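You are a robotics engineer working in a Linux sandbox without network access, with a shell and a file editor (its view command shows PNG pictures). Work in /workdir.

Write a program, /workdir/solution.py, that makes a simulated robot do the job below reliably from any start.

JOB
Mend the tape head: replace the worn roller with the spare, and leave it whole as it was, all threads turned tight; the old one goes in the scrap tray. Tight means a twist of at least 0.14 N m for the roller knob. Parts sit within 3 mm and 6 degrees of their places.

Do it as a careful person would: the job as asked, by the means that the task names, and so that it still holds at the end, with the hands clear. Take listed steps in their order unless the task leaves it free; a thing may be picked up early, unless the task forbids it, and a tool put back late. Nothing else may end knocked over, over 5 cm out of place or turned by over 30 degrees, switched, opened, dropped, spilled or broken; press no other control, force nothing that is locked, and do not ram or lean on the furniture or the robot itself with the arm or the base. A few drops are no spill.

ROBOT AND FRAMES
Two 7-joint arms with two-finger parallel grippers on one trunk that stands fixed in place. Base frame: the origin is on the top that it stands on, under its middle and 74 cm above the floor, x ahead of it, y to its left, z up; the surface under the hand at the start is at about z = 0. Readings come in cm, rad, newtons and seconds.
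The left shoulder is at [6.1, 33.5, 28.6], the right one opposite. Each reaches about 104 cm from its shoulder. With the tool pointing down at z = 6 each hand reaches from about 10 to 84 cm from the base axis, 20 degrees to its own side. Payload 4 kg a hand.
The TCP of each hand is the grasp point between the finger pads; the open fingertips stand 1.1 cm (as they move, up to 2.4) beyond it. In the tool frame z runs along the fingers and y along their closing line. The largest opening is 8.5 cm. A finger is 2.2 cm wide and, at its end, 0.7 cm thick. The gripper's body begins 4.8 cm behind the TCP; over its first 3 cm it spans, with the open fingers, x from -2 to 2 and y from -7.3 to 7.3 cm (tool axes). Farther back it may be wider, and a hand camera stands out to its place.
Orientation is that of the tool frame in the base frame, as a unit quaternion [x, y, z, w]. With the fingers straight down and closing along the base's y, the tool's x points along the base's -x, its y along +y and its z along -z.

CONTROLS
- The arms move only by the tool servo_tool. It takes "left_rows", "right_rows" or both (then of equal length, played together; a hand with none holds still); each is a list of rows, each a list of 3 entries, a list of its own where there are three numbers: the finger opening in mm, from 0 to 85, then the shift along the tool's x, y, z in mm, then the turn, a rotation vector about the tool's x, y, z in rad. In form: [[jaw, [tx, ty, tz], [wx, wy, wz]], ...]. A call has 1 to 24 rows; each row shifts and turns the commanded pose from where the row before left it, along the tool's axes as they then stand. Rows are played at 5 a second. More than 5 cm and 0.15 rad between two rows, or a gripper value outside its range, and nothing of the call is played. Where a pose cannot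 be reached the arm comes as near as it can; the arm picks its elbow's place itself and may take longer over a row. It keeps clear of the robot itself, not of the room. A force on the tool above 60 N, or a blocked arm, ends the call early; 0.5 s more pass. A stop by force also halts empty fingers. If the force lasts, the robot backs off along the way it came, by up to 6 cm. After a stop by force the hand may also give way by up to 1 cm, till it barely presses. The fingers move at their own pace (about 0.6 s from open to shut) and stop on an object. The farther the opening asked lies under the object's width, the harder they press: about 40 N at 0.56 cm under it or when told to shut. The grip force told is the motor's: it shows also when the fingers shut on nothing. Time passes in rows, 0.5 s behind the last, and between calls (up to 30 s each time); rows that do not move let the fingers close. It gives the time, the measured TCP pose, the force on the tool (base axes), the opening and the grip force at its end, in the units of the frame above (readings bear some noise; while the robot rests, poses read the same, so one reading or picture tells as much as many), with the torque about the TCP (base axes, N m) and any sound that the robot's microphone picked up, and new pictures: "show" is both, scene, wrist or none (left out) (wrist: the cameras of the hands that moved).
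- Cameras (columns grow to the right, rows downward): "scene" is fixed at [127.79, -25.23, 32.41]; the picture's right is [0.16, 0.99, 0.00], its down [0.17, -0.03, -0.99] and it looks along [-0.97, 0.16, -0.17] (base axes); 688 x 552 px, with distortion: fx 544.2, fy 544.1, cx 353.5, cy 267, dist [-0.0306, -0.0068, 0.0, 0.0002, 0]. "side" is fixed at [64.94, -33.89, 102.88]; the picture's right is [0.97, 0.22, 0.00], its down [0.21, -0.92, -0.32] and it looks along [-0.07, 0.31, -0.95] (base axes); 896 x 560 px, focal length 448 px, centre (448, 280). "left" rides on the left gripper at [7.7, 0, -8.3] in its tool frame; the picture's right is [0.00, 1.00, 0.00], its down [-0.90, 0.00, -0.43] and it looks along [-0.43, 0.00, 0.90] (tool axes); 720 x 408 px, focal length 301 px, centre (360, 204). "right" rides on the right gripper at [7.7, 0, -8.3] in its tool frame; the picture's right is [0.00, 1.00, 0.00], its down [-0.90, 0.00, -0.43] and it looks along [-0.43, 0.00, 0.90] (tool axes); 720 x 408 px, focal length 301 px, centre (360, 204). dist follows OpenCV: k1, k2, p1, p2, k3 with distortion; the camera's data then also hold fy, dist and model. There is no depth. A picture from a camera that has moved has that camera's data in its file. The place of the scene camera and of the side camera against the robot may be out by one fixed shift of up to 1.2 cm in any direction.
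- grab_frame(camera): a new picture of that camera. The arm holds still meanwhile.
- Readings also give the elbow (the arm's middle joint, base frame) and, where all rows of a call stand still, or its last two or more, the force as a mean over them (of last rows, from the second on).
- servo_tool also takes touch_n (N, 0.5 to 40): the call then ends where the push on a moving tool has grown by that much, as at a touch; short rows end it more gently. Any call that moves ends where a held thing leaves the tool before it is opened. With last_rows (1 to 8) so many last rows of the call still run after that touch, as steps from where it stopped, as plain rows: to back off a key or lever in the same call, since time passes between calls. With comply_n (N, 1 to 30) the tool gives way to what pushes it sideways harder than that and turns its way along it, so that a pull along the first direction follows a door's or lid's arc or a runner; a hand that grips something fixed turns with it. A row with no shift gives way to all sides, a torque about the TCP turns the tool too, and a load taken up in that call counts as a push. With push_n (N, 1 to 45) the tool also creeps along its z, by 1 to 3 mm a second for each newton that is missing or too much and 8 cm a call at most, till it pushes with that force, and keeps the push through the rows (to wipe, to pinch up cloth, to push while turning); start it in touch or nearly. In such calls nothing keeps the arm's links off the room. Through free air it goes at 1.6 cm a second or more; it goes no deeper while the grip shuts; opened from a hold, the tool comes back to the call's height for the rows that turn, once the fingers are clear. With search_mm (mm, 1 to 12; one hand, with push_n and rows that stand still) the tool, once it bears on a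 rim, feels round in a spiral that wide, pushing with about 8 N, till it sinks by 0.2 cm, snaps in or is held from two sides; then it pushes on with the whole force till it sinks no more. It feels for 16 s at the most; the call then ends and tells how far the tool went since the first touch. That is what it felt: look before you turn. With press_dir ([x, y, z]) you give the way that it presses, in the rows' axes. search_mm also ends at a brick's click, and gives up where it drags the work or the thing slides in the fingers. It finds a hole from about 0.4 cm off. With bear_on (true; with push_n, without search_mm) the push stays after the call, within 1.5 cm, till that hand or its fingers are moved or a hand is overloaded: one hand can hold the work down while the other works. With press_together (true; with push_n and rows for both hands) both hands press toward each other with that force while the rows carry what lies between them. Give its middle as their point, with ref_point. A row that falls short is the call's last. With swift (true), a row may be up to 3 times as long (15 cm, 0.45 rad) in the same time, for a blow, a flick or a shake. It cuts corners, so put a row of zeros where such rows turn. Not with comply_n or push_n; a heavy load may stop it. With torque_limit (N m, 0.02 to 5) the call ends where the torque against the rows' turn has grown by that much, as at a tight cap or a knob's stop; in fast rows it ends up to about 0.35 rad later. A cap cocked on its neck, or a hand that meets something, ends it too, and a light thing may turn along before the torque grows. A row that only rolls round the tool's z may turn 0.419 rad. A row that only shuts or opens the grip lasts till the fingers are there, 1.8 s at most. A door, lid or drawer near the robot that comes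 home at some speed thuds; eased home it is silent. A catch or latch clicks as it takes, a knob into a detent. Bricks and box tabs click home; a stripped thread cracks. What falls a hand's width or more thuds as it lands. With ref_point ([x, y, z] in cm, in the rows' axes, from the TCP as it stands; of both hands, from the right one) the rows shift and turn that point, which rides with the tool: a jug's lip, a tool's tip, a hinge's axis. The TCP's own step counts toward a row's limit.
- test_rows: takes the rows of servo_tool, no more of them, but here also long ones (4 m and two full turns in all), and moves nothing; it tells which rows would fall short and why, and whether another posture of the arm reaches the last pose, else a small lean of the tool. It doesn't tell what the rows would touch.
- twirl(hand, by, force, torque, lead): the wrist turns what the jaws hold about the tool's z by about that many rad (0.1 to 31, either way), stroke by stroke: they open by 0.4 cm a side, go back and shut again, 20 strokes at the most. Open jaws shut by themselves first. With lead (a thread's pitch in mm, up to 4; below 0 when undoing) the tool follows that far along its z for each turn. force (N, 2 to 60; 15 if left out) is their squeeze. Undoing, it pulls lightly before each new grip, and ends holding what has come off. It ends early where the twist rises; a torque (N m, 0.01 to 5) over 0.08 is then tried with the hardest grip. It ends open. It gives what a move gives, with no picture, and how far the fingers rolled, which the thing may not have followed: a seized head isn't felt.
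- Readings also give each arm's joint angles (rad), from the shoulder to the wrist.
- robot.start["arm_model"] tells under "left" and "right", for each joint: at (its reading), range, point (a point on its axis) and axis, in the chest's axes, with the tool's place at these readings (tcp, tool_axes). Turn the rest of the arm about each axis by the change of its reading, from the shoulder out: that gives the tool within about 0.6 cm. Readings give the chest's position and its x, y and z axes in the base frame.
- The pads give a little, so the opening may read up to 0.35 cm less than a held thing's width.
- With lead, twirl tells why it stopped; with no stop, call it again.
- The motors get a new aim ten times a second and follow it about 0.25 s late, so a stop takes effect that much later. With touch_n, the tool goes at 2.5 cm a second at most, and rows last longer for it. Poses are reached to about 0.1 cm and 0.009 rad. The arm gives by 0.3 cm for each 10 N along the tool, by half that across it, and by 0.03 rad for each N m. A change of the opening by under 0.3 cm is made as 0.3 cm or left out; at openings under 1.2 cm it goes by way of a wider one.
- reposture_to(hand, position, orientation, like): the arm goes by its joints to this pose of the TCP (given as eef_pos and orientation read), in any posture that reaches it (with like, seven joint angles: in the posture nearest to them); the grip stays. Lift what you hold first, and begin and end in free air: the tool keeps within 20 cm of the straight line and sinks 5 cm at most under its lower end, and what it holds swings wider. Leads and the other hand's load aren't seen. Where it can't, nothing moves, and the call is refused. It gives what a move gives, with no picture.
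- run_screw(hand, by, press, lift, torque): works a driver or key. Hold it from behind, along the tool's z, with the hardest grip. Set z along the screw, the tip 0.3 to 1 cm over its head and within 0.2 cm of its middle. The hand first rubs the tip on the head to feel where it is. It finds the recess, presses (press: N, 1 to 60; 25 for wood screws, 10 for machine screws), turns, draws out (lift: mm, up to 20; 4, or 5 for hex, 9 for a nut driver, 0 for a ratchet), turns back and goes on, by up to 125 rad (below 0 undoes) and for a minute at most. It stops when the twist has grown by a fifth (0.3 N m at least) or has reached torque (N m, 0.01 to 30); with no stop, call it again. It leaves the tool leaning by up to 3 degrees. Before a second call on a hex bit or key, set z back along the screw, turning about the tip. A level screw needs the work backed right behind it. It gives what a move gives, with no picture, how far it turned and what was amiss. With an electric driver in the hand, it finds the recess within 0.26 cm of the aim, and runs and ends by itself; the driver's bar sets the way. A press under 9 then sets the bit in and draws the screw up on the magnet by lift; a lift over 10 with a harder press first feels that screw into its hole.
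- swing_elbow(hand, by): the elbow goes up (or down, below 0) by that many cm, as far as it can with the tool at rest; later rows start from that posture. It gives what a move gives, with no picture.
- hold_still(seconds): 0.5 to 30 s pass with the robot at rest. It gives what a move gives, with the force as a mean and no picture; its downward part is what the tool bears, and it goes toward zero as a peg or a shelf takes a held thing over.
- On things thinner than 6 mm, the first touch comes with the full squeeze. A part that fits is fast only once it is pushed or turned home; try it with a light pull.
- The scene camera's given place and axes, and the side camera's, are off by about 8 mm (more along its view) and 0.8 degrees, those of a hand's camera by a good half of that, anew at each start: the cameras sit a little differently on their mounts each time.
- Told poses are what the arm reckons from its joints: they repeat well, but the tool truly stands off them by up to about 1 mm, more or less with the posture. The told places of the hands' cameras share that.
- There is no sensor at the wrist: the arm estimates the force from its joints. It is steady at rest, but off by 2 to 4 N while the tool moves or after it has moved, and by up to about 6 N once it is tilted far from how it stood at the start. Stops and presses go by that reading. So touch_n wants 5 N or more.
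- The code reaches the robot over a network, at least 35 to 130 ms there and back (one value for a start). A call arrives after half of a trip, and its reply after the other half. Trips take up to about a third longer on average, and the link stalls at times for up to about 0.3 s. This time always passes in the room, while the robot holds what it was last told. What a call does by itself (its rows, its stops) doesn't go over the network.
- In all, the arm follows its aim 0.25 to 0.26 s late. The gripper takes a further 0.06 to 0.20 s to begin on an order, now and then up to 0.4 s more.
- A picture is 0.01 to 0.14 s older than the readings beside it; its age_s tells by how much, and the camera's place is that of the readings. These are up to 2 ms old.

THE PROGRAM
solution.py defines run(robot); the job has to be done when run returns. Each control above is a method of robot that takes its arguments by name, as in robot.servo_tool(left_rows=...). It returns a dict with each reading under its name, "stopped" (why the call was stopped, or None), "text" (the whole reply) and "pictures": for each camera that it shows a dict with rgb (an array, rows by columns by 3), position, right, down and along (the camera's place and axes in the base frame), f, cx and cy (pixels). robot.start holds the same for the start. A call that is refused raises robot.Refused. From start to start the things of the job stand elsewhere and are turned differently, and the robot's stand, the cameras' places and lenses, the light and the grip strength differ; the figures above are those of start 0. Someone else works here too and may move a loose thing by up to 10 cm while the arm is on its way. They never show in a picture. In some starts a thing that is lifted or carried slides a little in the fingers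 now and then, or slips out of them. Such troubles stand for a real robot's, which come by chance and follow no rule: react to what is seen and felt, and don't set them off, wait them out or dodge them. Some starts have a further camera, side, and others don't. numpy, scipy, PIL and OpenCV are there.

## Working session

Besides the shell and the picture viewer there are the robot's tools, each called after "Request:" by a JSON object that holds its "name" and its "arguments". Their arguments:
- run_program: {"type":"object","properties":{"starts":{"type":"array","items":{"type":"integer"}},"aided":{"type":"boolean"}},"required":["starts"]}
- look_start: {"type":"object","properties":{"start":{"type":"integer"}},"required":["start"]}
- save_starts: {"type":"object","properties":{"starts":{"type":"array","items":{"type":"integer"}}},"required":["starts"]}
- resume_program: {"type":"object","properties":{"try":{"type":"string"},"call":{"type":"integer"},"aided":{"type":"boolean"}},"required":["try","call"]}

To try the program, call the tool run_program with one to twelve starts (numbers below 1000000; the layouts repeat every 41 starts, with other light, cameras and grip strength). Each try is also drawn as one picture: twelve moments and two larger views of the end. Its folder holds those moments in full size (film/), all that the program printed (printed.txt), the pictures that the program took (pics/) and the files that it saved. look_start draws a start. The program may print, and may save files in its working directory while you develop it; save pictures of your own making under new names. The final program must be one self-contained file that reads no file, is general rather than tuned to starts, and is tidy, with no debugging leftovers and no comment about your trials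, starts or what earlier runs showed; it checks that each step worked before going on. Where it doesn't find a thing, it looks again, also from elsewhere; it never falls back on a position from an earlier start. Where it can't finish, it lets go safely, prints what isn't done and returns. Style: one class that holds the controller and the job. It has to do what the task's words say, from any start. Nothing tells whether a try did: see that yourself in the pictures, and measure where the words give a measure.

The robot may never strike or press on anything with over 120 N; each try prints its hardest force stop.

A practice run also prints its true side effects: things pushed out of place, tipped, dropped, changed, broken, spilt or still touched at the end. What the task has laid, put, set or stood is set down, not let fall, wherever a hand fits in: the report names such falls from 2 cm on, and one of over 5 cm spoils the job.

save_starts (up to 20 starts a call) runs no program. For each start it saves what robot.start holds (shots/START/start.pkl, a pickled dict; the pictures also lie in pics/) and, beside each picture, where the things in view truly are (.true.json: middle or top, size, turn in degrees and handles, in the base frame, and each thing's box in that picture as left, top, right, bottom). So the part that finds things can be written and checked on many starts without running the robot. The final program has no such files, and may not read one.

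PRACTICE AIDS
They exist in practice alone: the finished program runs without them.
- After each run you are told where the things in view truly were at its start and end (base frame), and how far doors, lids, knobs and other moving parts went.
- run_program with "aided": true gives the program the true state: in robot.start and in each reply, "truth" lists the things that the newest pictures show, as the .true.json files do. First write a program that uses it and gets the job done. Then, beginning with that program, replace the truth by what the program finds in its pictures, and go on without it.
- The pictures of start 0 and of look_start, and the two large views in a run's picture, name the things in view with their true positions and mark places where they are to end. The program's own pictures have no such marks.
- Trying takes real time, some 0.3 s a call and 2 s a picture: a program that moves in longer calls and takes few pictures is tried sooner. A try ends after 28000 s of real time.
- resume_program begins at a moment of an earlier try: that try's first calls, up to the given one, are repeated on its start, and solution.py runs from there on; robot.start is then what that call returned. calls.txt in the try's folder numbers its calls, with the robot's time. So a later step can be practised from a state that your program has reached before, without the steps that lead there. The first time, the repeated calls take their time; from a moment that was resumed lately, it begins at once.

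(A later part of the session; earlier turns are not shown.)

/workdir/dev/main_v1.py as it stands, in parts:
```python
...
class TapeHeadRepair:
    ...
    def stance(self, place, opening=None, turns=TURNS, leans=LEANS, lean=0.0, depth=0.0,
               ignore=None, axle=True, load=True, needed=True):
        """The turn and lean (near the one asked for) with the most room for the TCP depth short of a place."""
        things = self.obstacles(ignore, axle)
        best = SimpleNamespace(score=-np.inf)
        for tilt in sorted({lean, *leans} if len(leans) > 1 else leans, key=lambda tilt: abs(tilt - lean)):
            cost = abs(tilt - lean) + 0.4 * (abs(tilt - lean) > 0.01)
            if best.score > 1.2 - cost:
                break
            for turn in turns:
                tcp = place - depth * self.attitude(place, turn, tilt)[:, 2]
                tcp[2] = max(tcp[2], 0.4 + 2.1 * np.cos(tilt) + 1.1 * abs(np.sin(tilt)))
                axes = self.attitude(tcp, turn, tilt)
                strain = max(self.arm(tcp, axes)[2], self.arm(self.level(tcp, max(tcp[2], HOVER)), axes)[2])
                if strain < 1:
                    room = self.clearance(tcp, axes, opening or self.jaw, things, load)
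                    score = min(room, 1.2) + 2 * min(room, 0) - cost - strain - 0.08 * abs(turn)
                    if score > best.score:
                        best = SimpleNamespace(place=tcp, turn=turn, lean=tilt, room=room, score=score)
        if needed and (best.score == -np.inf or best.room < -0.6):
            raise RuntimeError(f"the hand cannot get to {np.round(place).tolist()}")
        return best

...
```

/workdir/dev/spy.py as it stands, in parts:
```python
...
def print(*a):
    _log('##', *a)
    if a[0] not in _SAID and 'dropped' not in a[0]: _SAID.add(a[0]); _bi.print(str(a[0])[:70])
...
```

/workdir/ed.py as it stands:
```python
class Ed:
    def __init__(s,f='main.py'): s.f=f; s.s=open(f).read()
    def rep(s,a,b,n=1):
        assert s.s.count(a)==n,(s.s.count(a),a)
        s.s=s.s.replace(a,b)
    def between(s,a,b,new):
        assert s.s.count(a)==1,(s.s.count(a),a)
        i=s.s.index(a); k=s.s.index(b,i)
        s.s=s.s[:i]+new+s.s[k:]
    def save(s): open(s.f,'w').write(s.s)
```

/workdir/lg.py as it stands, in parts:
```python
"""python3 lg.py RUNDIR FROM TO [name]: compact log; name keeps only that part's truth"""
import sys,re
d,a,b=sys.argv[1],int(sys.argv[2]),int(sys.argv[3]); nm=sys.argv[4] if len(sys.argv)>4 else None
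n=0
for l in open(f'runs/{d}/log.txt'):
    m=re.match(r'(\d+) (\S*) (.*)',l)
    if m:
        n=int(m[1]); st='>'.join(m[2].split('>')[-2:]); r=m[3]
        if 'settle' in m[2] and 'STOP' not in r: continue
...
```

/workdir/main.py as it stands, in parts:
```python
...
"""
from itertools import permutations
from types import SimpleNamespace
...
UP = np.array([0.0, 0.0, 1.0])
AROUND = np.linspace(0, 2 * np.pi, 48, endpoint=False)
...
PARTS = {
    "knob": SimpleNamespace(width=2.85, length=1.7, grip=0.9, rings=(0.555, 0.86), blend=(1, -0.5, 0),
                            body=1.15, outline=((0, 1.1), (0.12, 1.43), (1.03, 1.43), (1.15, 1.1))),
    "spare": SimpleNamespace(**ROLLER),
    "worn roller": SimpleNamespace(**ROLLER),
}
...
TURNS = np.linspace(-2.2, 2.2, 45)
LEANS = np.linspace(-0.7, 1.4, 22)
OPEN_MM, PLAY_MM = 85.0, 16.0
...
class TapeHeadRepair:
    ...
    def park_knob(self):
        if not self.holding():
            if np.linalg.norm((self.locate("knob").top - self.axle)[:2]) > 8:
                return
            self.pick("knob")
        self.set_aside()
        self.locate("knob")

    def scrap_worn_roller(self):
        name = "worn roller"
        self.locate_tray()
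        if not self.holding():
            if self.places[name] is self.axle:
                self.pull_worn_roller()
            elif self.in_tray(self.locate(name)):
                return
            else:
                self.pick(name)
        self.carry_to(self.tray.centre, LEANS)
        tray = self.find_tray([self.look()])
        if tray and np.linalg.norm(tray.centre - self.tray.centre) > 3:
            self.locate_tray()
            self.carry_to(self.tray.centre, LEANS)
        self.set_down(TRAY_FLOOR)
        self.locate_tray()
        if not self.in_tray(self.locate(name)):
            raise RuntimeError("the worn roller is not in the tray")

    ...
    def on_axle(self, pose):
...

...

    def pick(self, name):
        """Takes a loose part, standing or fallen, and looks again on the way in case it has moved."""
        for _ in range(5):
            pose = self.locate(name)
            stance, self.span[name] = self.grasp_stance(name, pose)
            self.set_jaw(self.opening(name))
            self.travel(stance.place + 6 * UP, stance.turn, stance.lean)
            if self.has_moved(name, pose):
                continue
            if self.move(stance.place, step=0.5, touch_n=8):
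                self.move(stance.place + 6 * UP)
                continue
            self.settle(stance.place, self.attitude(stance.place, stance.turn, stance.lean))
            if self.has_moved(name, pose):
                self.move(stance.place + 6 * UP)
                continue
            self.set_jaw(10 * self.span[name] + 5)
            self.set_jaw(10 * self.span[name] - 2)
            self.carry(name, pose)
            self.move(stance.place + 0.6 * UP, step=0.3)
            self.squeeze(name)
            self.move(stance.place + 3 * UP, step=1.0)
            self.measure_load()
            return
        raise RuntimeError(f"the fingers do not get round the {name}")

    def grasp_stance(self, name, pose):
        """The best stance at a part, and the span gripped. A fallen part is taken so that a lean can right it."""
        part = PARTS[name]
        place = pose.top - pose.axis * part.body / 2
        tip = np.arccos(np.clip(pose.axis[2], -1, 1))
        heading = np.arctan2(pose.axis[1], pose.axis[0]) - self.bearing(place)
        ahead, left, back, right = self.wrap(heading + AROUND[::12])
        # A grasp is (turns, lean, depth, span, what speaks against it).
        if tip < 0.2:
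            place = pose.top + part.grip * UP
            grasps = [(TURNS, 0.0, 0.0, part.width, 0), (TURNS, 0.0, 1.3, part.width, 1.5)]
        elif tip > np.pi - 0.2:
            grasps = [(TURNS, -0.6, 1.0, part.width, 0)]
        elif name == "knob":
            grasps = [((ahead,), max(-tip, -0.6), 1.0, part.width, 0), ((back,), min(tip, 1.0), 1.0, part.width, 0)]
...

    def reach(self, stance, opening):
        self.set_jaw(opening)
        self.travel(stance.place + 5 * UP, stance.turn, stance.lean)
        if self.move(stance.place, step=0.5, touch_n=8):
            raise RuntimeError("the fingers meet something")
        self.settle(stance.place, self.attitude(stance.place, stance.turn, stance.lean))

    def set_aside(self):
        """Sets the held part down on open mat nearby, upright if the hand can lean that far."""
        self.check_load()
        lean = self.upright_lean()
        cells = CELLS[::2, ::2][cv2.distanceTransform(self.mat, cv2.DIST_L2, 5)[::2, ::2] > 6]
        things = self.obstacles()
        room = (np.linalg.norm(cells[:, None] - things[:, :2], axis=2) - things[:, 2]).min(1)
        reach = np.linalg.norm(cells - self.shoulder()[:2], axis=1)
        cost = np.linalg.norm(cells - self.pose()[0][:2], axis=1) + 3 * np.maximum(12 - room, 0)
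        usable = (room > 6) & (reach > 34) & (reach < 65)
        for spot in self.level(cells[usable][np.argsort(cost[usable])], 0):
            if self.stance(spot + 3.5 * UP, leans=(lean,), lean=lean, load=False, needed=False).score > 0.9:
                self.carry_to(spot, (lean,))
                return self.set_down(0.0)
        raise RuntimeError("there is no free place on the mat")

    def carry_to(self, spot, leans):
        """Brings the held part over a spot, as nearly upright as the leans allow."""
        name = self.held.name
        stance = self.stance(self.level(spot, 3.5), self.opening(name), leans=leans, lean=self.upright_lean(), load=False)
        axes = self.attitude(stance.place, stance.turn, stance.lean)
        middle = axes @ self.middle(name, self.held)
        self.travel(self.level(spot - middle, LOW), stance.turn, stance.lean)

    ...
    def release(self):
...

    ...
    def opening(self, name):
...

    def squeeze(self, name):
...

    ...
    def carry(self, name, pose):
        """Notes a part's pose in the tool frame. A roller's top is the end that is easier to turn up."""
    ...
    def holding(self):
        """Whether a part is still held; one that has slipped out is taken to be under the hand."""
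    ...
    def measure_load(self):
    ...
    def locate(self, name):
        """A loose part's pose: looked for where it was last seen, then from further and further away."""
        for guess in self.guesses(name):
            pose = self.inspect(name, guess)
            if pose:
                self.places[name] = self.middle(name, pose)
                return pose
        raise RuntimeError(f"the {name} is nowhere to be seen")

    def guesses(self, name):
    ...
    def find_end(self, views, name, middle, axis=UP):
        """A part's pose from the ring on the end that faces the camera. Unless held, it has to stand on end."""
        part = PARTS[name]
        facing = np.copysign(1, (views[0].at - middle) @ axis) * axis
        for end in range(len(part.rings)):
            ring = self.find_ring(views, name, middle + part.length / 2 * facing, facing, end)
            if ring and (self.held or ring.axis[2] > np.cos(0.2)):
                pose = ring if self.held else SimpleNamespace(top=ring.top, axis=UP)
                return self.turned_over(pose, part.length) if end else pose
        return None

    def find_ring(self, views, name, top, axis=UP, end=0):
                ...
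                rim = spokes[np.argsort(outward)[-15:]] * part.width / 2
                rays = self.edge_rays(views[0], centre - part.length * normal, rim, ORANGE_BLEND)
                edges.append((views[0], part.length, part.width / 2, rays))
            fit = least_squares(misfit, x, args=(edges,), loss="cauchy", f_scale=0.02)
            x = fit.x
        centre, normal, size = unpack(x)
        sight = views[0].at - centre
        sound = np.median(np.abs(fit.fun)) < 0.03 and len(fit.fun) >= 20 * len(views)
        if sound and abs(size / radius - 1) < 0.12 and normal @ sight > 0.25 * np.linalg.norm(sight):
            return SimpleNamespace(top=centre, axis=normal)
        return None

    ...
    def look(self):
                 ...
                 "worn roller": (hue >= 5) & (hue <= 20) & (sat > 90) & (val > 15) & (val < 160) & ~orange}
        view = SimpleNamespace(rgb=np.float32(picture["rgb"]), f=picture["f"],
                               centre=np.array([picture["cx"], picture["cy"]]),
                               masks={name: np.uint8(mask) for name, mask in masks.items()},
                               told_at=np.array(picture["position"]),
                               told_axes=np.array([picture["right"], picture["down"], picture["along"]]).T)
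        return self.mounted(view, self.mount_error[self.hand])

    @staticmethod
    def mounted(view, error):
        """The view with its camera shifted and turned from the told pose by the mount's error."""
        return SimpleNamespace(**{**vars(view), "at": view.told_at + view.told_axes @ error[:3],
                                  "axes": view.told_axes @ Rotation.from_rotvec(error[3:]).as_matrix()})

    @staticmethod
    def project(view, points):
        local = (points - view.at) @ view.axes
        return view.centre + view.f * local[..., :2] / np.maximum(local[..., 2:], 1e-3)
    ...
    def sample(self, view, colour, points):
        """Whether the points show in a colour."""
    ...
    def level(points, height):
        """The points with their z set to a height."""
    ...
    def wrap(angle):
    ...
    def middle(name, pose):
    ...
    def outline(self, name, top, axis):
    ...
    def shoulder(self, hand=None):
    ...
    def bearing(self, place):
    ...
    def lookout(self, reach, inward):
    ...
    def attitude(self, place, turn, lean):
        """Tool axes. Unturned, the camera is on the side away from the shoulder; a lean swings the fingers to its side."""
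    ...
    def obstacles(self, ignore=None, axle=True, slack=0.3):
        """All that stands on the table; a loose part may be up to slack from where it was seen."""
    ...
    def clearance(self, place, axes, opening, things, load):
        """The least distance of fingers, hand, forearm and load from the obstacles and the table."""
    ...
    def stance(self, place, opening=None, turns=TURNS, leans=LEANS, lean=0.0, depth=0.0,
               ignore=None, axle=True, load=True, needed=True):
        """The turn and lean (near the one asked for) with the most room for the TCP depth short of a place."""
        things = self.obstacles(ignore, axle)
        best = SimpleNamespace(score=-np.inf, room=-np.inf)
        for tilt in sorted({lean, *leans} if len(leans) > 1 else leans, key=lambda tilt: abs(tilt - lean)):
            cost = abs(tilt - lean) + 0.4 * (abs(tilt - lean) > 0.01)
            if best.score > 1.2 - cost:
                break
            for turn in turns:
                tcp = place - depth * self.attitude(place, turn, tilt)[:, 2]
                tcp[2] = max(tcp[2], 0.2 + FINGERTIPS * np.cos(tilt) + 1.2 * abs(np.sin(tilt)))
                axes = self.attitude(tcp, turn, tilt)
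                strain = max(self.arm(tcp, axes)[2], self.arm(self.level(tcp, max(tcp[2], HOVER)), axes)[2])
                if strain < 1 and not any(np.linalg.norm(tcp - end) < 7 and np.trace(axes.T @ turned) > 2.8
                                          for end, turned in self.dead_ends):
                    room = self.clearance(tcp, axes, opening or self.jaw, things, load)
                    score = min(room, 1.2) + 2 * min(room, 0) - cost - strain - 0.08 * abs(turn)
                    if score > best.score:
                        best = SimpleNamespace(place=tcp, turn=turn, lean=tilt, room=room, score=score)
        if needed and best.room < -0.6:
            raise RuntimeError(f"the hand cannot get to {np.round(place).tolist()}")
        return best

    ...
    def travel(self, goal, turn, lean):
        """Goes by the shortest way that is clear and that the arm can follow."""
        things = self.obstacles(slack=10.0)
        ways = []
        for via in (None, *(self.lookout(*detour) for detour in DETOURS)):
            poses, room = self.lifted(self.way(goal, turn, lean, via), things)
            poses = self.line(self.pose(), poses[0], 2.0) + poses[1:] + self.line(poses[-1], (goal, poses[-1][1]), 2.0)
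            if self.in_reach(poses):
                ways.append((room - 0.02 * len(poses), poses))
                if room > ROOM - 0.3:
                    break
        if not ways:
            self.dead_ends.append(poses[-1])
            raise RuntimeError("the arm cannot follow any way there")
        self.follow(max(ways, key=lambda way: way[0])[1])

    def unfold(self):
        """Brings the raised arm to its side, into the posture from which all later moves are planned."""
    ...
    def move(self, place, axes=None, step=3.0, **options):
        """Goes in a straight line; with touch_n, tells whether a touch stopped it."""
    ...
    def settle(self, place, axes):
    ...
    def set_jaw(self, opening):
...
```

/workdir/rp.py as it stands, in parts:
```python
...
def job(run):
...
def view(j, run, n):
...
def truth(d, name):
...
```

View /workdir/v/a.png

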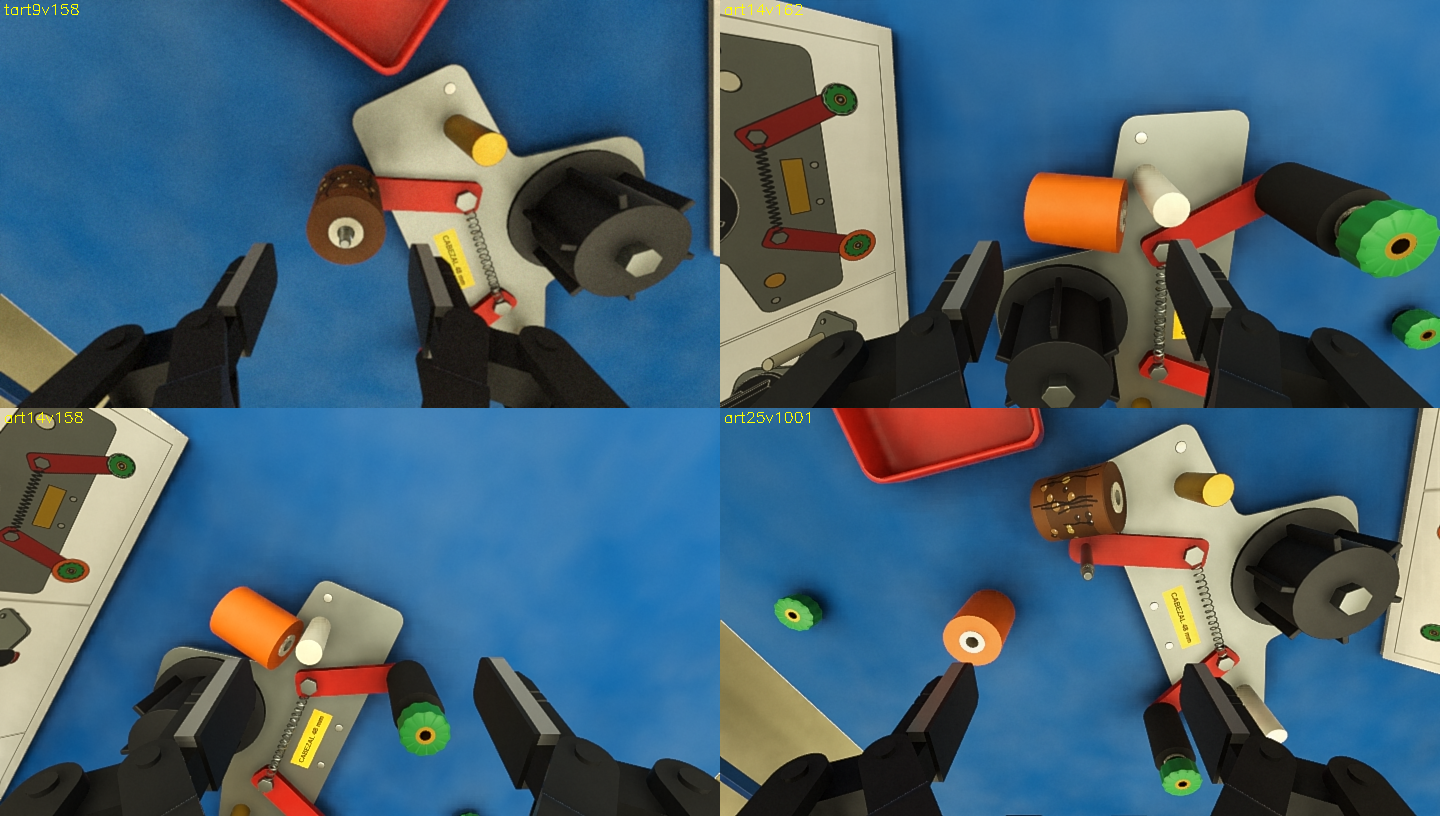

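```bash
cd /workdir && f() { python3 lg.py $1 $2 $3 $4 -q | grep -av 'set_jaw\|stance {\|hover>travel\|back_off\|find_end None' | cut -c1-${5:-150}; }; echo == 33; f 020_start33 113 205 worn | awk '!/inspect>look/ || !(s++%6)' | tail -32; echo == 20; f 020_start20 100 127 roll | tail -16
```

```text
== 33
113 carry_to>travel r4 t364 p[22.52,13.41,15.88] F[-0.5,-1.3,1.6] Tz0.09 g3.92/30.4 q[-0.3,0.2,1.0,-0.3]
## DROP worn roller [22.52, 13.41, 15.88] 4 12
114 carry_to>travel r3 t365 p[23.91,14.32,16.03] F[-1.1,0.0,0.0] Tz0.25 g4.83/0.1 q[-0.3,0.2,1.0,-0.2]  heard: thud
## scrap_worn_roller: dropped
120 locate_tray>look (worn r,[20.1,36.0,1.9],90,-166.0)
  find_tray {centre: [28.0,31.0,0.0]}
124 inspect>look (worn r,[20.1,36.0,1.9],90,-166.0)
133 guesses>look (worn r,[20.1,36.0,1.9],90,-166.0)
135 scan>travel r13 t386 p[32.36,-8.41,42.05] F[0.3,1.6,0.6] Tz0.1 g8.53/0.1 q[-0.2,0.0,1.8,-0.0]
136 scan>look (worn r,[20.1,36.0,1.9],90,-166.0)
138 scan>travel r9 t389 p[45.56,-21.64,42.04] F[-1.1,-0.1,1.8] Tz0.12 g8.53/0.0 q[0.0,-0.0,1.7,0.0]
139 scan>look (worn r,[20.1,36.0,1.9],90,-166.0)
141 scan>travel r8 t391 p[45.33,-21.61,41.95] F[0.0,1.3,2.6] Tz0.26 g8.53/0.0 q[0.0,0.0,0.8,-0.0]
142 scan>look (worn r,[20.1,36.0,1.9],90,-166.0)
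144 scan>travel r9 t394 p[54.28,-6.67,42.04] F[0.2,0.1,1.6] Tz0.16 g8.53/0.1 q[-0.0,0.0,0.7,-0.0]
145 scan>look (worn r,[20.1,36.0,1.9],90,-166.0)
149 travel>in_reach right hand would fall short: row 4, 5, 6, 7, 8, 9, 10, 11, 12, 13 (row 4: joint 6 at its end (1 is at the shoulder); short by 0.5 
156 travel>in_reach right hand would fall short: row 4, 5, 6 (row 4: joint 3, 4, 6 at its end (1 is at the shoulder); short by 1.4 cm and 0.035 rad; a
  fit_outline {top: [20.76,33.56,1.97],axis: [0.23,-0.97,0.0]}
168 travel>in_reach right hand would fall short: row 12, 13, 14 (row 12: joint 6 at its end (1 is at the shoulder); short by 6.8 cm and 0.105 rad; ano
170 inspect>look (worn r,[20.1,36.0,1.9],90,-166.0)
174 travel>in_reach right hand would fall short: row 4, 5, 6 (row 4: joint 4, 6 at its end (1 is at the shoulder); short by 3.8 cm and 0.035 rad; anot
  fit_outline {top: [19.61,38.43,1.96],axis: [-0.24,0.97,0.0]}
  grasp_stance [{place: [20.21,36.0,2.96],turn: -1.13,lean: 0.0,room: -0.33,score: -1.72},5.0]
184 travel>in_reach right hand would fall short: row 5, 6, 7, 8, 9 (row 5: joint 4, 6 at its end (1 is at the shoulder); short by 2.1 cm and 0.035 rad
185 travel>in_reach right hand would fall short: row 13, 14, 15, 16 (row 13: joint 4 at its end (1 is at the shoulder); short by 7.7 cm and 0.035 rad;
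186 travel>in_reach right hand would fall short: row 17, 18, 19 (row 17: joint 4 at its end (1 is at the shoulder); short by 6.7 cm and 0.0 rad; anoth
187 travel>in_reach right hand would fall short: row 15, 16, 17, 18, 19 (row 15: joint 4 at its end (1 is at the shoulder); short by 2.1 cm and 0.0 ra
## scrap_worn_roller: the arm cannot follow any way there
196 locate_tray>look (worn r,[20.1,36.0,1.9],90,-166.0)
  find_tray {centre: [27.0,31.0,0.0]}
201 travel>in_reach right hand would fall short: row 11, 12, 13 (row 11: joint 6 at its end (1 is at the shoulder); short by 0.3 cm and 0.0 rad; anoth
== 20
109 pick>travel r14 t352 p[47.29,-2.43,8.72] F[-0.2,-0.4,0.9] Tz0.08 g4.49/0.1 q[-0.1,-0.2,1.7,-0.4]
110 has_moved>look (roller,[46.6,-2.4,0.9],180,101.0)
  has_moved False
111 pick>move r12 touch=8 t356 p[47.29,-2.42,2.87] F[0.1,0.2,1.2] Tz0.21 g4.49/0.0 q[-0.1,-0.2,1.6,-0.4]
113 has_moved>look (roller,[46.6,-2.4,0.9],180,101.0)
  has_moved False
116 pick>move r3 t360 p[47.27,-2.43,3.41] F[-1.9,-1.0,-1.7] Tz-0.05 g2.85/17.4 q[-0.1,-0.2,1.6,-0.4]
118 pick>move r3 t362 p[47.34,-2.42,5.76] F[-1.6,0.4,-0.6] Tz0.04 g2.85/30.8 q[-0.1,-0.2,1.6,-0.4]
119 measure_load>look (roller,[46.7,-2.4,3.9],180,101.0)
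121 carry_to>travel r24 t368 p[54.93,-14.1,10.03] F[-2.7,-1.0,-1.6] Tz0.25 g2.81/29.9 q[0.9,-0.2,-1.0,-1.0]
122 carry_to>travel r2 t369 p[54.92,-14.18,7.89] F[-1.9,-1.2,-1.7] Tz0.41 g2.81/29.4 q[0.9,-0.2,-1.0,-1.0]
123 measure_load>look (roller,[56.8,-14.0,7.6],80,92.0)
124 lower_to>move r24 touch=6 t375 p[54.91,-14.14,3.32] F[-2.2,-0.2,2.1] Tz0.21 g2.81/30.4 q[0.8,-0.3,-1.1,-1.0]
125 lower_to>move r24 touch=6 t376 p[54.93,-14.16,3.36] F[-1.0,-1.1,2.1] Tz0.2 g2.81/29.3 q[0.8,-0.3,-1.1,-1.0] STOP 2 the force on the tool changed b
126 measure_load>look (roller,[56.8,-14.0,3.0],81,92.0)
## park_knob: something is under the knob
```

```bash
cd /workdir && f() { python3 lg.py $1 $2 $3 $4 -q | grep -av 'set_jaw\|stance {\|hover>travel\|back_off\|find_end None' | cut -c1-${5:-150}; }; echo == 13; f 020_start13 281 400 roll | grep -a 'grasp_st\|fit_outl\|measure_load\|carry_to\|STOP' | head -24; echo == 39; f 020_start39 323 560 spare | grep -a 'grasp_st\|fit_outl\|measure_load\|carry_to\|STOP\|##\|short' | head -36
```

```text
== 13
281 carry_to>travel r20 t555 p[68.81,22.33,7.98] F[-0.7,1.4,0.5] Tz-0.35 g2.83/35.2 q[0.3,0.2,0.4,-0.9]
282 carry_to>travel r3 t556 p[66.11,21.05,6.43] F[0.1,2.0,0.7] Tz-0.13 g3.72/0.1 q[0.2,0.2,0.4,-0.8]
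  grasp_stance [{place: [71.64,24.02,2.78],turn: 1.6,lean: -0.6,room: 1.63,score: 1.07},2.85]
318 measure_load>look (roller,[71.5,23.3,3.9],180,57.0)
320 carry_to>travel r6 t602 p[68.74,23.14,8.01] F[1.6,-0.8,-0.7] Tz-0.07 g2.88/37.5 q[1.1,-1.5,1.8,-0.8]
321 measure_load>look (roller,[68.6,22.7,6.1],177,44.0)
323 lower_to>move r21 touch=6 t609 p[68.79,23.18,2.83] F[1.9,0.5,0.7] Tz-0.09 g2.88/37.1 q[1.1,-1.5,1.8,-0.8] STOP 6 the force on the tool changed by 
324 measure_load>look (roller,[68.7,22.7,0.9],178,45.0)
  grasp_stance [{place: [68.8,23.33,2.78],turn: 1.4,lean: -0.6,room: 1.63,score: 1.09},2.85]
346 measure_load>look (roller,[68.6,22.7,3.8],179,44.0)
348 carry_to>travel r5 t638 p[69.08,24.06,8.12] F[0.3,-0.3,-0.2] Tz-0.14 g2.88/37.7 q[1.1,-1.4,1.9,-0.8]
349 measure_load>look (roller,[68.9,23.6,6.2],175,39.0)
351 lower_to>move r24 touch=6 t646 p[69.14,24.12,2.91] F[1.0,-1.0,1.2] Tz-0.27 g2.88/37.3 q[1.1,-1.4,1.8,-0.7] STOP 6 the force on the tool changed by
352 measure_load>look (roller,[69.0,23.7,0.9],177,39.0)
  grasp_stance [{place: [69.1,24.33,2.78],turn: 1.4,lean: -0.6,room: 1.63,score: 1.09},2.85]
374 measure_load>look (roller,[68.9,23.7,3.9],180,40.0)
376 carry_to>travel r4 t675 p[68.99,23.74,8.09] F[1.8,0.4,-1.3] Tz-0.17 g2.88/37.0 q[1.1,-1.4,1.8,-0.8]
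377 measure_load>look (roller,[68.8,23.2,6.2],178,40.0)
379 lower_to>move r22 touch=6 t683 p[69.06,23.78,2.74] F[0.8,-0.4,0.2] Tz0.09 g2.88/37.5 q[1.0,-1.4,1.8,-0.8] STOP 7 the force on the tool changed by 
380 measure_load>look (roller,[68.9,23.1,0.9],179,40.0)
  grasp_stance [{place: [69.03,23.76,2.78],turn: 1.4,lean: -0.6,room: 1.63,score: 1.09},2.85]
== 39
## DROP spare [28.4, -7.23, 15.95] 8 16
## fit_spare: dropped
  fit_outline {top: [14.54,-3.49,1.97],axis: [-0.71,-0.71,0.0]}
  grasp_stance [{place: [16.45,-1.58,2.95],turn: -0.47,lean: -0.2,room: 0.62,score: -0.22},4.0]
361 measure_load>look (spare,[16.4,-1.7,4.9],90,-43.0)
363 carry_to>travel r24 t593 p[0.85,15.54,8.98] F[0.3,-0.5,0.5] Tz0.0 g3.94/38.1 q[0.7,1.1,-1.4,-0.3]
364 carry_to>travel r4 t595 p[-2.32,17.33,7.91] F[1.0,0.1,-1.4] Tz0.27 g3.94/37.8 q[0.6,1.2,-1.6,-0.2]
365 measure_load>look (spare,[-3.0,17.9,7.6],167,-30.0)
367 lower_to>move r20 touch=6 t601 p[-2.31,17.34,3.19] F[-0.2,0.3,0.5] Tz0.04 g3.94/37.9 q[0.5,1.1,-1.6,-0.1] STOP 3 the force on the tool changed by 
368 measure_load>look (spare,[-3.0,18.0,2.9],168,-30.0)
373 travel>in_reach right hand would fall short: row 5, 6, 7, 8, 9, 10, 11, 12, 13, 14 (row 5: the arm would meet the robot's body; short by 0.7 cm an
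374 travel>in_reach right hand would fall short: row 16, 17, 18 (row 16: the arm would meet the robot's body; short by 5.6 cm and 0.035 rad; another p
375 travel>in_reach right hand would fall short: row 21, 22, 23 (row 21: the arm would meet the robot's body; short by 6.7 cm and 0.07 rad; another po
376 travel>in_reach right hand would fall short: row 20, 21, 22 (row 20: the arm would meet the robot's body; short by 2.3 cm and 0.017 rad; another p
## fit_spare: the arm cannot follow any way there
  grasp_stance [{place: [-2.5,17.46,3.31],turn: 0.9,lean: 0.4,room: 1.52,score: 0.33},4.0]
400 travel>in_reach right hand would fall short: row 12, 13, 14, 15, 16, 17, 18, 19 (row 12: the arm would meet the robot's body; short by 0.4 cm and 
401 travel>in_reach right hand would fall short: row 15, 16, 17 (row 15: the arm would meet the robot's body; short by 6.3 cm and 0.035 rad; another p
402 travel>in_reach right hand would fall short: row 21, 22, 23 (row 21: the arm would meet the robot's body; short by 6.9 cm and 0.035 rad; another p
403 travel>in_reach right hand would fall short: row 20, 21, 22 (row 20: the arm would meet the robot's body; short by 6.6 cm and 0.035 rad; another p
## fit_spare: the arm cannot follow any way there
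  grasp_stance [{place: [1.29,23.89,3.49],turn: -0.7,lean: 1.1,room: 0.63,score: -0.92},4.0]
435 travel>in_reach right hand would fall short: row 7, 8, 9, 10, 11, 12, 13 (row 7: the arm would meet the robot's body; short by 2.7 cm and 0.14 rad
436 travel>in_reach right hand would fall short: row 15, 16, 17, 18, 19, 20, 21 (row 15: the arm would meet the robot's body; short by 7.4 cm and 0.10
437 travel>in_reach right hand would fall short: row 16, 17, 18, 19, 20, 21 (row 16: the arm would meet the robot's body; short by 3.0 cm and 0.035 ra
438 travel>in_reach right hand would fall short: row 13, 14, 15, 16, 17, 18 (row 13: the arm would meet the robot's body; short by 6.5 cm and 0.087 ra
## fit_spare: the arm cannot follow any way there
  grasp_stance [{place: [0.45,23.48,4.31],turn: -1.2,lean: 0.8,room: 0.13,score: -1.45},4.0]
458 travel>in_reach right hand would fall short: row 8, 9, 10, 11, 12, 13, 14, 15, 16 (row 8: the arm would meet the robot's body; short by 3.1 cm and
459 travel>in_reach right hand would fall short: row 13, 14, 15, 16, 17, 18, 19, 20 (row 13: the arm would meet the robot's body; short by 9.9 cm and 
460 travel>in_reach right hand would fall short: row 14, 15, 16, 17, 18, 19, 20 (row 14: the arm would meet the robot's body; short by 9.8 cm and 0.08
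461 travel>in_reach right hand would fall short: row 16, 17, 18, 19, 20, 21, 22, 23 (row 16: the arm would meet the robot's body; short by 0.9 cm and 
## fit_spare: the arm cannot follow any way there
  grasp_stance [{place: [1.48,23.22,4.48],turn: 0.2,lean: 0.6,room: -0.21,score: -1.64},4.0]
493 measure_load>look (spare,[1.3,24.0,5.5],180,-30.0)
498 carry_to>travel r24 t767 p[-2.54,17.37,22.8] F[0.4,0.7,0.4] Tz0.0 g3.86/38.8 q[0.6,2.1,-0.7,-1.6]
```

```bash
cd /workdir && python3 lg.py 020_start13 318 324 roll | grep -a 'find_end'; cat > e5.py <<'EOF'
from ed import Ed
e=Ed()
e.between('    def pick(self, name):','    def reach(self','''    def pick(self, name):
        """Takes a loose part, standing or fallen, and looks again on the way in case it has moved."""
        for _ in range(5):
            pose = self.locate(name)
            stance, self.span[name] = self.grasp_stance(name, pose)
            axes = self.attitude(stance.place, stance.turn, stance.lean)
            self.set_jaw(stance.opening)
            self.travel(stance.place + 6 * UP, stance.turn, stance.lean)
            if self.has_moved(name, pose):
                continue
            if self.move(stance.place, step=0.5, touch_n=8):
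                self.dead_ends.append((stance.place, axes))
            else:
                self.settle(stance.place, axes)
                if not self.has_moved(name, pose):
                    return self.lift(name, pose)
            self.move(stance.place + 6 * UP)
        raise RuntimeError(f"the fingers do not get round the {name}")

    def lift(self, name, pose):
        """Closes gently, so that the part centres itself, and squeezes once it is off the table."""
        tcp = self.pose()[0]
        self.set_jaw(10 * self.span[name] + 5)
        self.set_jaw(10 * self.span[name] - 2)
        self.carry(name, pose)
        self.move(tcp + 0.6 * UP, step=0.3)
        self.squeeze(name)
        self.move(tcp + 3 * UP, step=1.0)
        self.measure_load()

    def grasp_stance(self, name, pose):
        """The best stance at a part, and the span gripped. A fallen part is taken so that a lean can right it."""
        part = PARTS[name]
        place = pose.top - pose.axis * part.body / 2
        tip = np.arccos(np.clip(pose.axis[2], -1, 1))
        heading = np.arctan2(pose.axis[1], pose.axis[0]) - self.bearing(place)
        ahead, left, back, right = self.wrap(heading + AROUND[::12])
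        # A grasp is (what speaks against it, shift along the axis, turns, lean, depth, span).
        if tip < 0.2:
            place = pose.top + part.grip * UP
            grasps = [(0, 0, TURNS, 0.0, 0.0, part.width), (1.5, 0, TURNS, 0.0, 1.3, part.width)]
        elif tip > np.pi - 0.2:
            grasps = [(0, 0, TURNS, -0.6, 1.0, part.width)]
        elif name == "knob":
            grasps = [(0, 0, (ahead,), max(-tip, -0.6), 1.0, part.width), (0, 0, (back,), min(tip, 1.0), 1.0, part.width)]
        else:
            grasps = [(abs(shift) / 2, shift, (ahead, back), lean, 1.0, part.width)
                      for shift in (0, 1.6, -1.6) for lean in ((-0.6, 1.0) if name == "spare" else (0.0,))]
            grasps.append((1.5, 0, (left, right), 0.0, 1.0, part.length))
        options = []
        for (against, shift, turns, lean, depth, span), play in product(grasps, (PLAY_MM, PLAY_MM / 2)):
            stance = self.stance(place + shift * pose.axis, 10 * span + play, turns, lean=lean, depth=depth,
                                 ignore=name, axle=not self.on_axle(pose), needed=False)
            if stance.room > -0.6:
                options.append((stance.score - against - (PLAY_MM - play) / 10, stance, span))
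        if not options:
            raise RuntimeError(f"the hand cannot get to the {name}")
        return max(options, key=lambda option: option[0])[1:]

    def has_moved(self, name, pose):
        """Whether the mat shows well inside the part's outline."""
        points = self.outline(name, pose.top, pose.axis)
        inward = points.mean(0) - points
        points += 0.6 * inward / np.linalg.norm(inward, axis=1, keepdims=True)
        return self.sample(self.look(), "mat", points).mean() > 0.05

''')
e.rep("from itertools import permutations","from itertools import permutations, product")
e.rep("usable = (room > 6) & (reach > 34) & (reach < 65)","usable = (room > 6) & (reach > 34) & (reach < 65) & (cells[:, 0] > self.shoulder()[0] + 3)")
e.rep('''        for spot in self.level(cells[usable][np.argsort(cost[usable])], 0):
            if self.stance(spot + 3.5 * UP, leans''','''        for spot in self.level(cells[usable][np.argsort(cost[usable])], 2.0):
            if self.stance(spot, leans''')
e.rep('''        """Brings the held part over a spot, as nearly upright as the leans allow."""''','''        """Brings the held part over a spot that the TCP can go down to, as nearly upright as the leans allow."""''')
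e.rep("self.stance(self.level(spot, 3.5), self.opening(name), leans=leans","self.stance(spot, self.opening(name), leans=leans")
e.rep("self.carry_to(self.tray.centre, LEANS)","self.carry_to(self.tray.centre + 3.5 * UP, LEANS)",2)
e.rep('''        for end in range(len(part.rings)):
            ring = self''','''        for end in range(len(part.rings))[::1 if facing @ axis > 0 else -1]:
            ring = self''')
e.rep("normal @ sight > 0.25 *","normal @ sight > 0.35 *")
e.rep('''                self.places[name] = self.middle(name, pose)
                return pose
''','''                self.places[name] = self.middle(name, pose)
                self.unwind()
                return pose
''')
e.rep('''self.holding():
            self.release()

    # ------''','''self.holding():
            self.release()
        self.unwind()

    # ------''')
e.rep('''    @staticmethod
    def line(start''','''    def unwind(self):
        """Rights the arm if a far lean has left its forearm rolled over."""
        if abs(self.reading[self.hand + "_joint angles"][4]) > 1.9:
            self.travel(self.lookout(38, -0.95), 0.0, 0.0)
            self.unfold()

    @staticmethod
    def line(start''')
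e.between('''                if strain < 1 and not any(''','''        if needed and best.room''','''                if strain < 1:
                    room = self.clearance(tcp, axes, opening, things, load)
                    failures = sum(np.exp(-np.linalg.norm(tcp - end) / 4 - 2 * np.linalg.norm(axes - turned))
                                   for end, turned in self.dead_ends)
                    score = min(room, 1.2) + 2 * min(room, 0) - cost - strain - 0.08 * abs(turn) - 2 * failures
                    if score > best.score:
                        best = SimpleNamespace(place=tcp, turn=turn, lean=tilt, opening=opening, room=room, score=score)
''')
e.rep("things = self.obstacles(ignore, axle)\n","things, opening = self.obstacles(ignore, axle), opening or self.jaw\n")
e.rep("            self.dead_ends.append(poses[-1])","            self.dead_ends += [poses[-1]] * 2")
e.save()
EOF
python3 e5.py && python3 -m py_compile main.py && cat > t13.py <<'EOF'
"""replay has_moved frames: mat share inside outline, using the logged pose"""
import sys,re,glob,collections; from rp import *
S=collections.defaultdict(list)
for run in sorted(glob.glob('runs/'+sys.argv[1]+'*')):
    run=run[5:]; j=job(run); pose=None; cnt=0
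    for l in open(f'runs/{run}/log.txt'):
        m=re.search(r'(find_end|find_ring|fit_outline) \{top: (\[.*?\]),axis: (\[.*?\])',l)
        if m: pose=SimpleNamespace(top=np.array(eval(m[2])),axis=np.array(eval(m[3]))); pose.axis/=np.linalg.norm(pose.axis)
        m=re.match(r'(\d+) (\S*has_moved>look) ',l)
        if m and cnt<24:
            cnt+=1; st=m[2]; name={'park':'knob','scra':'worn roller','fit_s':'spare','fit_k':'knob'}[st[:5] if st[:3]=='fit' else st[:4]]
            v,d=view(j,run,int(m[1])); pts=j.outline(name,pose.top,pose.axis); inw=pts.mean(0)-pts; pts+=0.6*inw/np.linalg.norm(inw,axis=1,keepdims=True)
            sh=j.sample(v,'mat',pts).mean(); ts=truth(d,{'knob':'roller','spare':'spare','worn roller':'worn'}[name])
            err=min([np.linalg.norm(t['centre']-j.middle(name,pose)) for t in ts] or [99])
            S[name].append((err,sh))
            if (sh>0.02)!=(err>0.6): print(run,m[1],name,round(err,2),round(sh,2))
for k,v in S.items(): print(k,len(v),sum(e>0.6 for e,_ in v))
EOF
python3 t13.py 020; python3 t13.py 018;  python3 t4.py 018
```

```text
  find_end {top: [71.63,24.77,4.66],axis: [0.02,0.05,1.0]}
  find_end {top: [68.8,23.47,6.72],axis: [0.03,0.05,1.0]}
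  find_end {top: [69.16,24.33,2.02],axis: [0.1,0.16,0.98]}
020_start1 211 spare 99 0.0
020_start1 213 spare 99 0.0
020_start1 237 spare 99 0.0
020_start1 239 spare 99 0.0
020_start1 279 knob 99 0.0
020_start1 283 knob 99 0.0
020_start13 338 knob 99 0.0
020_start13 340 knob 99 0.0
020_start13 450 knob 99 0.0
020_start13 453 knob 99 0.0
020_start25 329 worn roller 1.18 0.0
020_start25 424 worn roller 1.39 0.0
020_start25 468 worn roller 1.18 0.0
020_start25 527 worn roller 1.23 0.0
020_start25 622 worn roller 1.11 0.0
020_start25 636 worn roller 1.22 0.0
020_start25 680 worn roller 0.6 0.0
020_start25 751 worn roller 1.24 0.0
020_start25 810 worn roller 1.23 0.0
020_start25 893 worn roller 1.2 0.0
020_start25 1161 worn roller 1.31 0.0
020_start25 1283 worn roller 1.22 0.0
020_start25 1354 worn roller 1.25 0.0
020_start25 1437 worn roller 1.18 0.0
020_start25 1466 worn roller 1.35 0.0
020_start25 1492 worn roller 1.22 0.0
020_start25 1506 worn roller 1.2 0.0
020_start39 517 spare 99 0.0
020_start39 519 spare 99 0.0
020_start39 612 spare 99 0.0
020_start39 616 spare 99 0.0
knob 60 6
spare 77 10
worn roller 83 19
018_start39 216 knob 0.63 0.0
018_start39 219 knob 0.63 0.0
spare 48 2
knob 27 3
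018_start33 151 spare None 0.6 0
018_start33 154 spare None 0.6 0
018_start33 157 spare None 0.6 0
knob 212 mean [-0.11 -0.   -0.15  0.13  0.23] sd [0.15 0.07 0.13 0.71 0.63] max [0.44 0.22 0.45 1.82 1.95]
worn roller 24 mean [-0.09 -0.02 -0.06  1.1   0.03] sd [0.07 0.1  0.11 0.85 0.59] max [0.24 0.25 0.31 3.2  1.12]
spare 90 mean [-0.03  0.01 -0.    0.45  0.02] sd [0.13 0.09 0.14 0.8  0.32] max [0.33 0.17 0.36 3.22 1.28]
```

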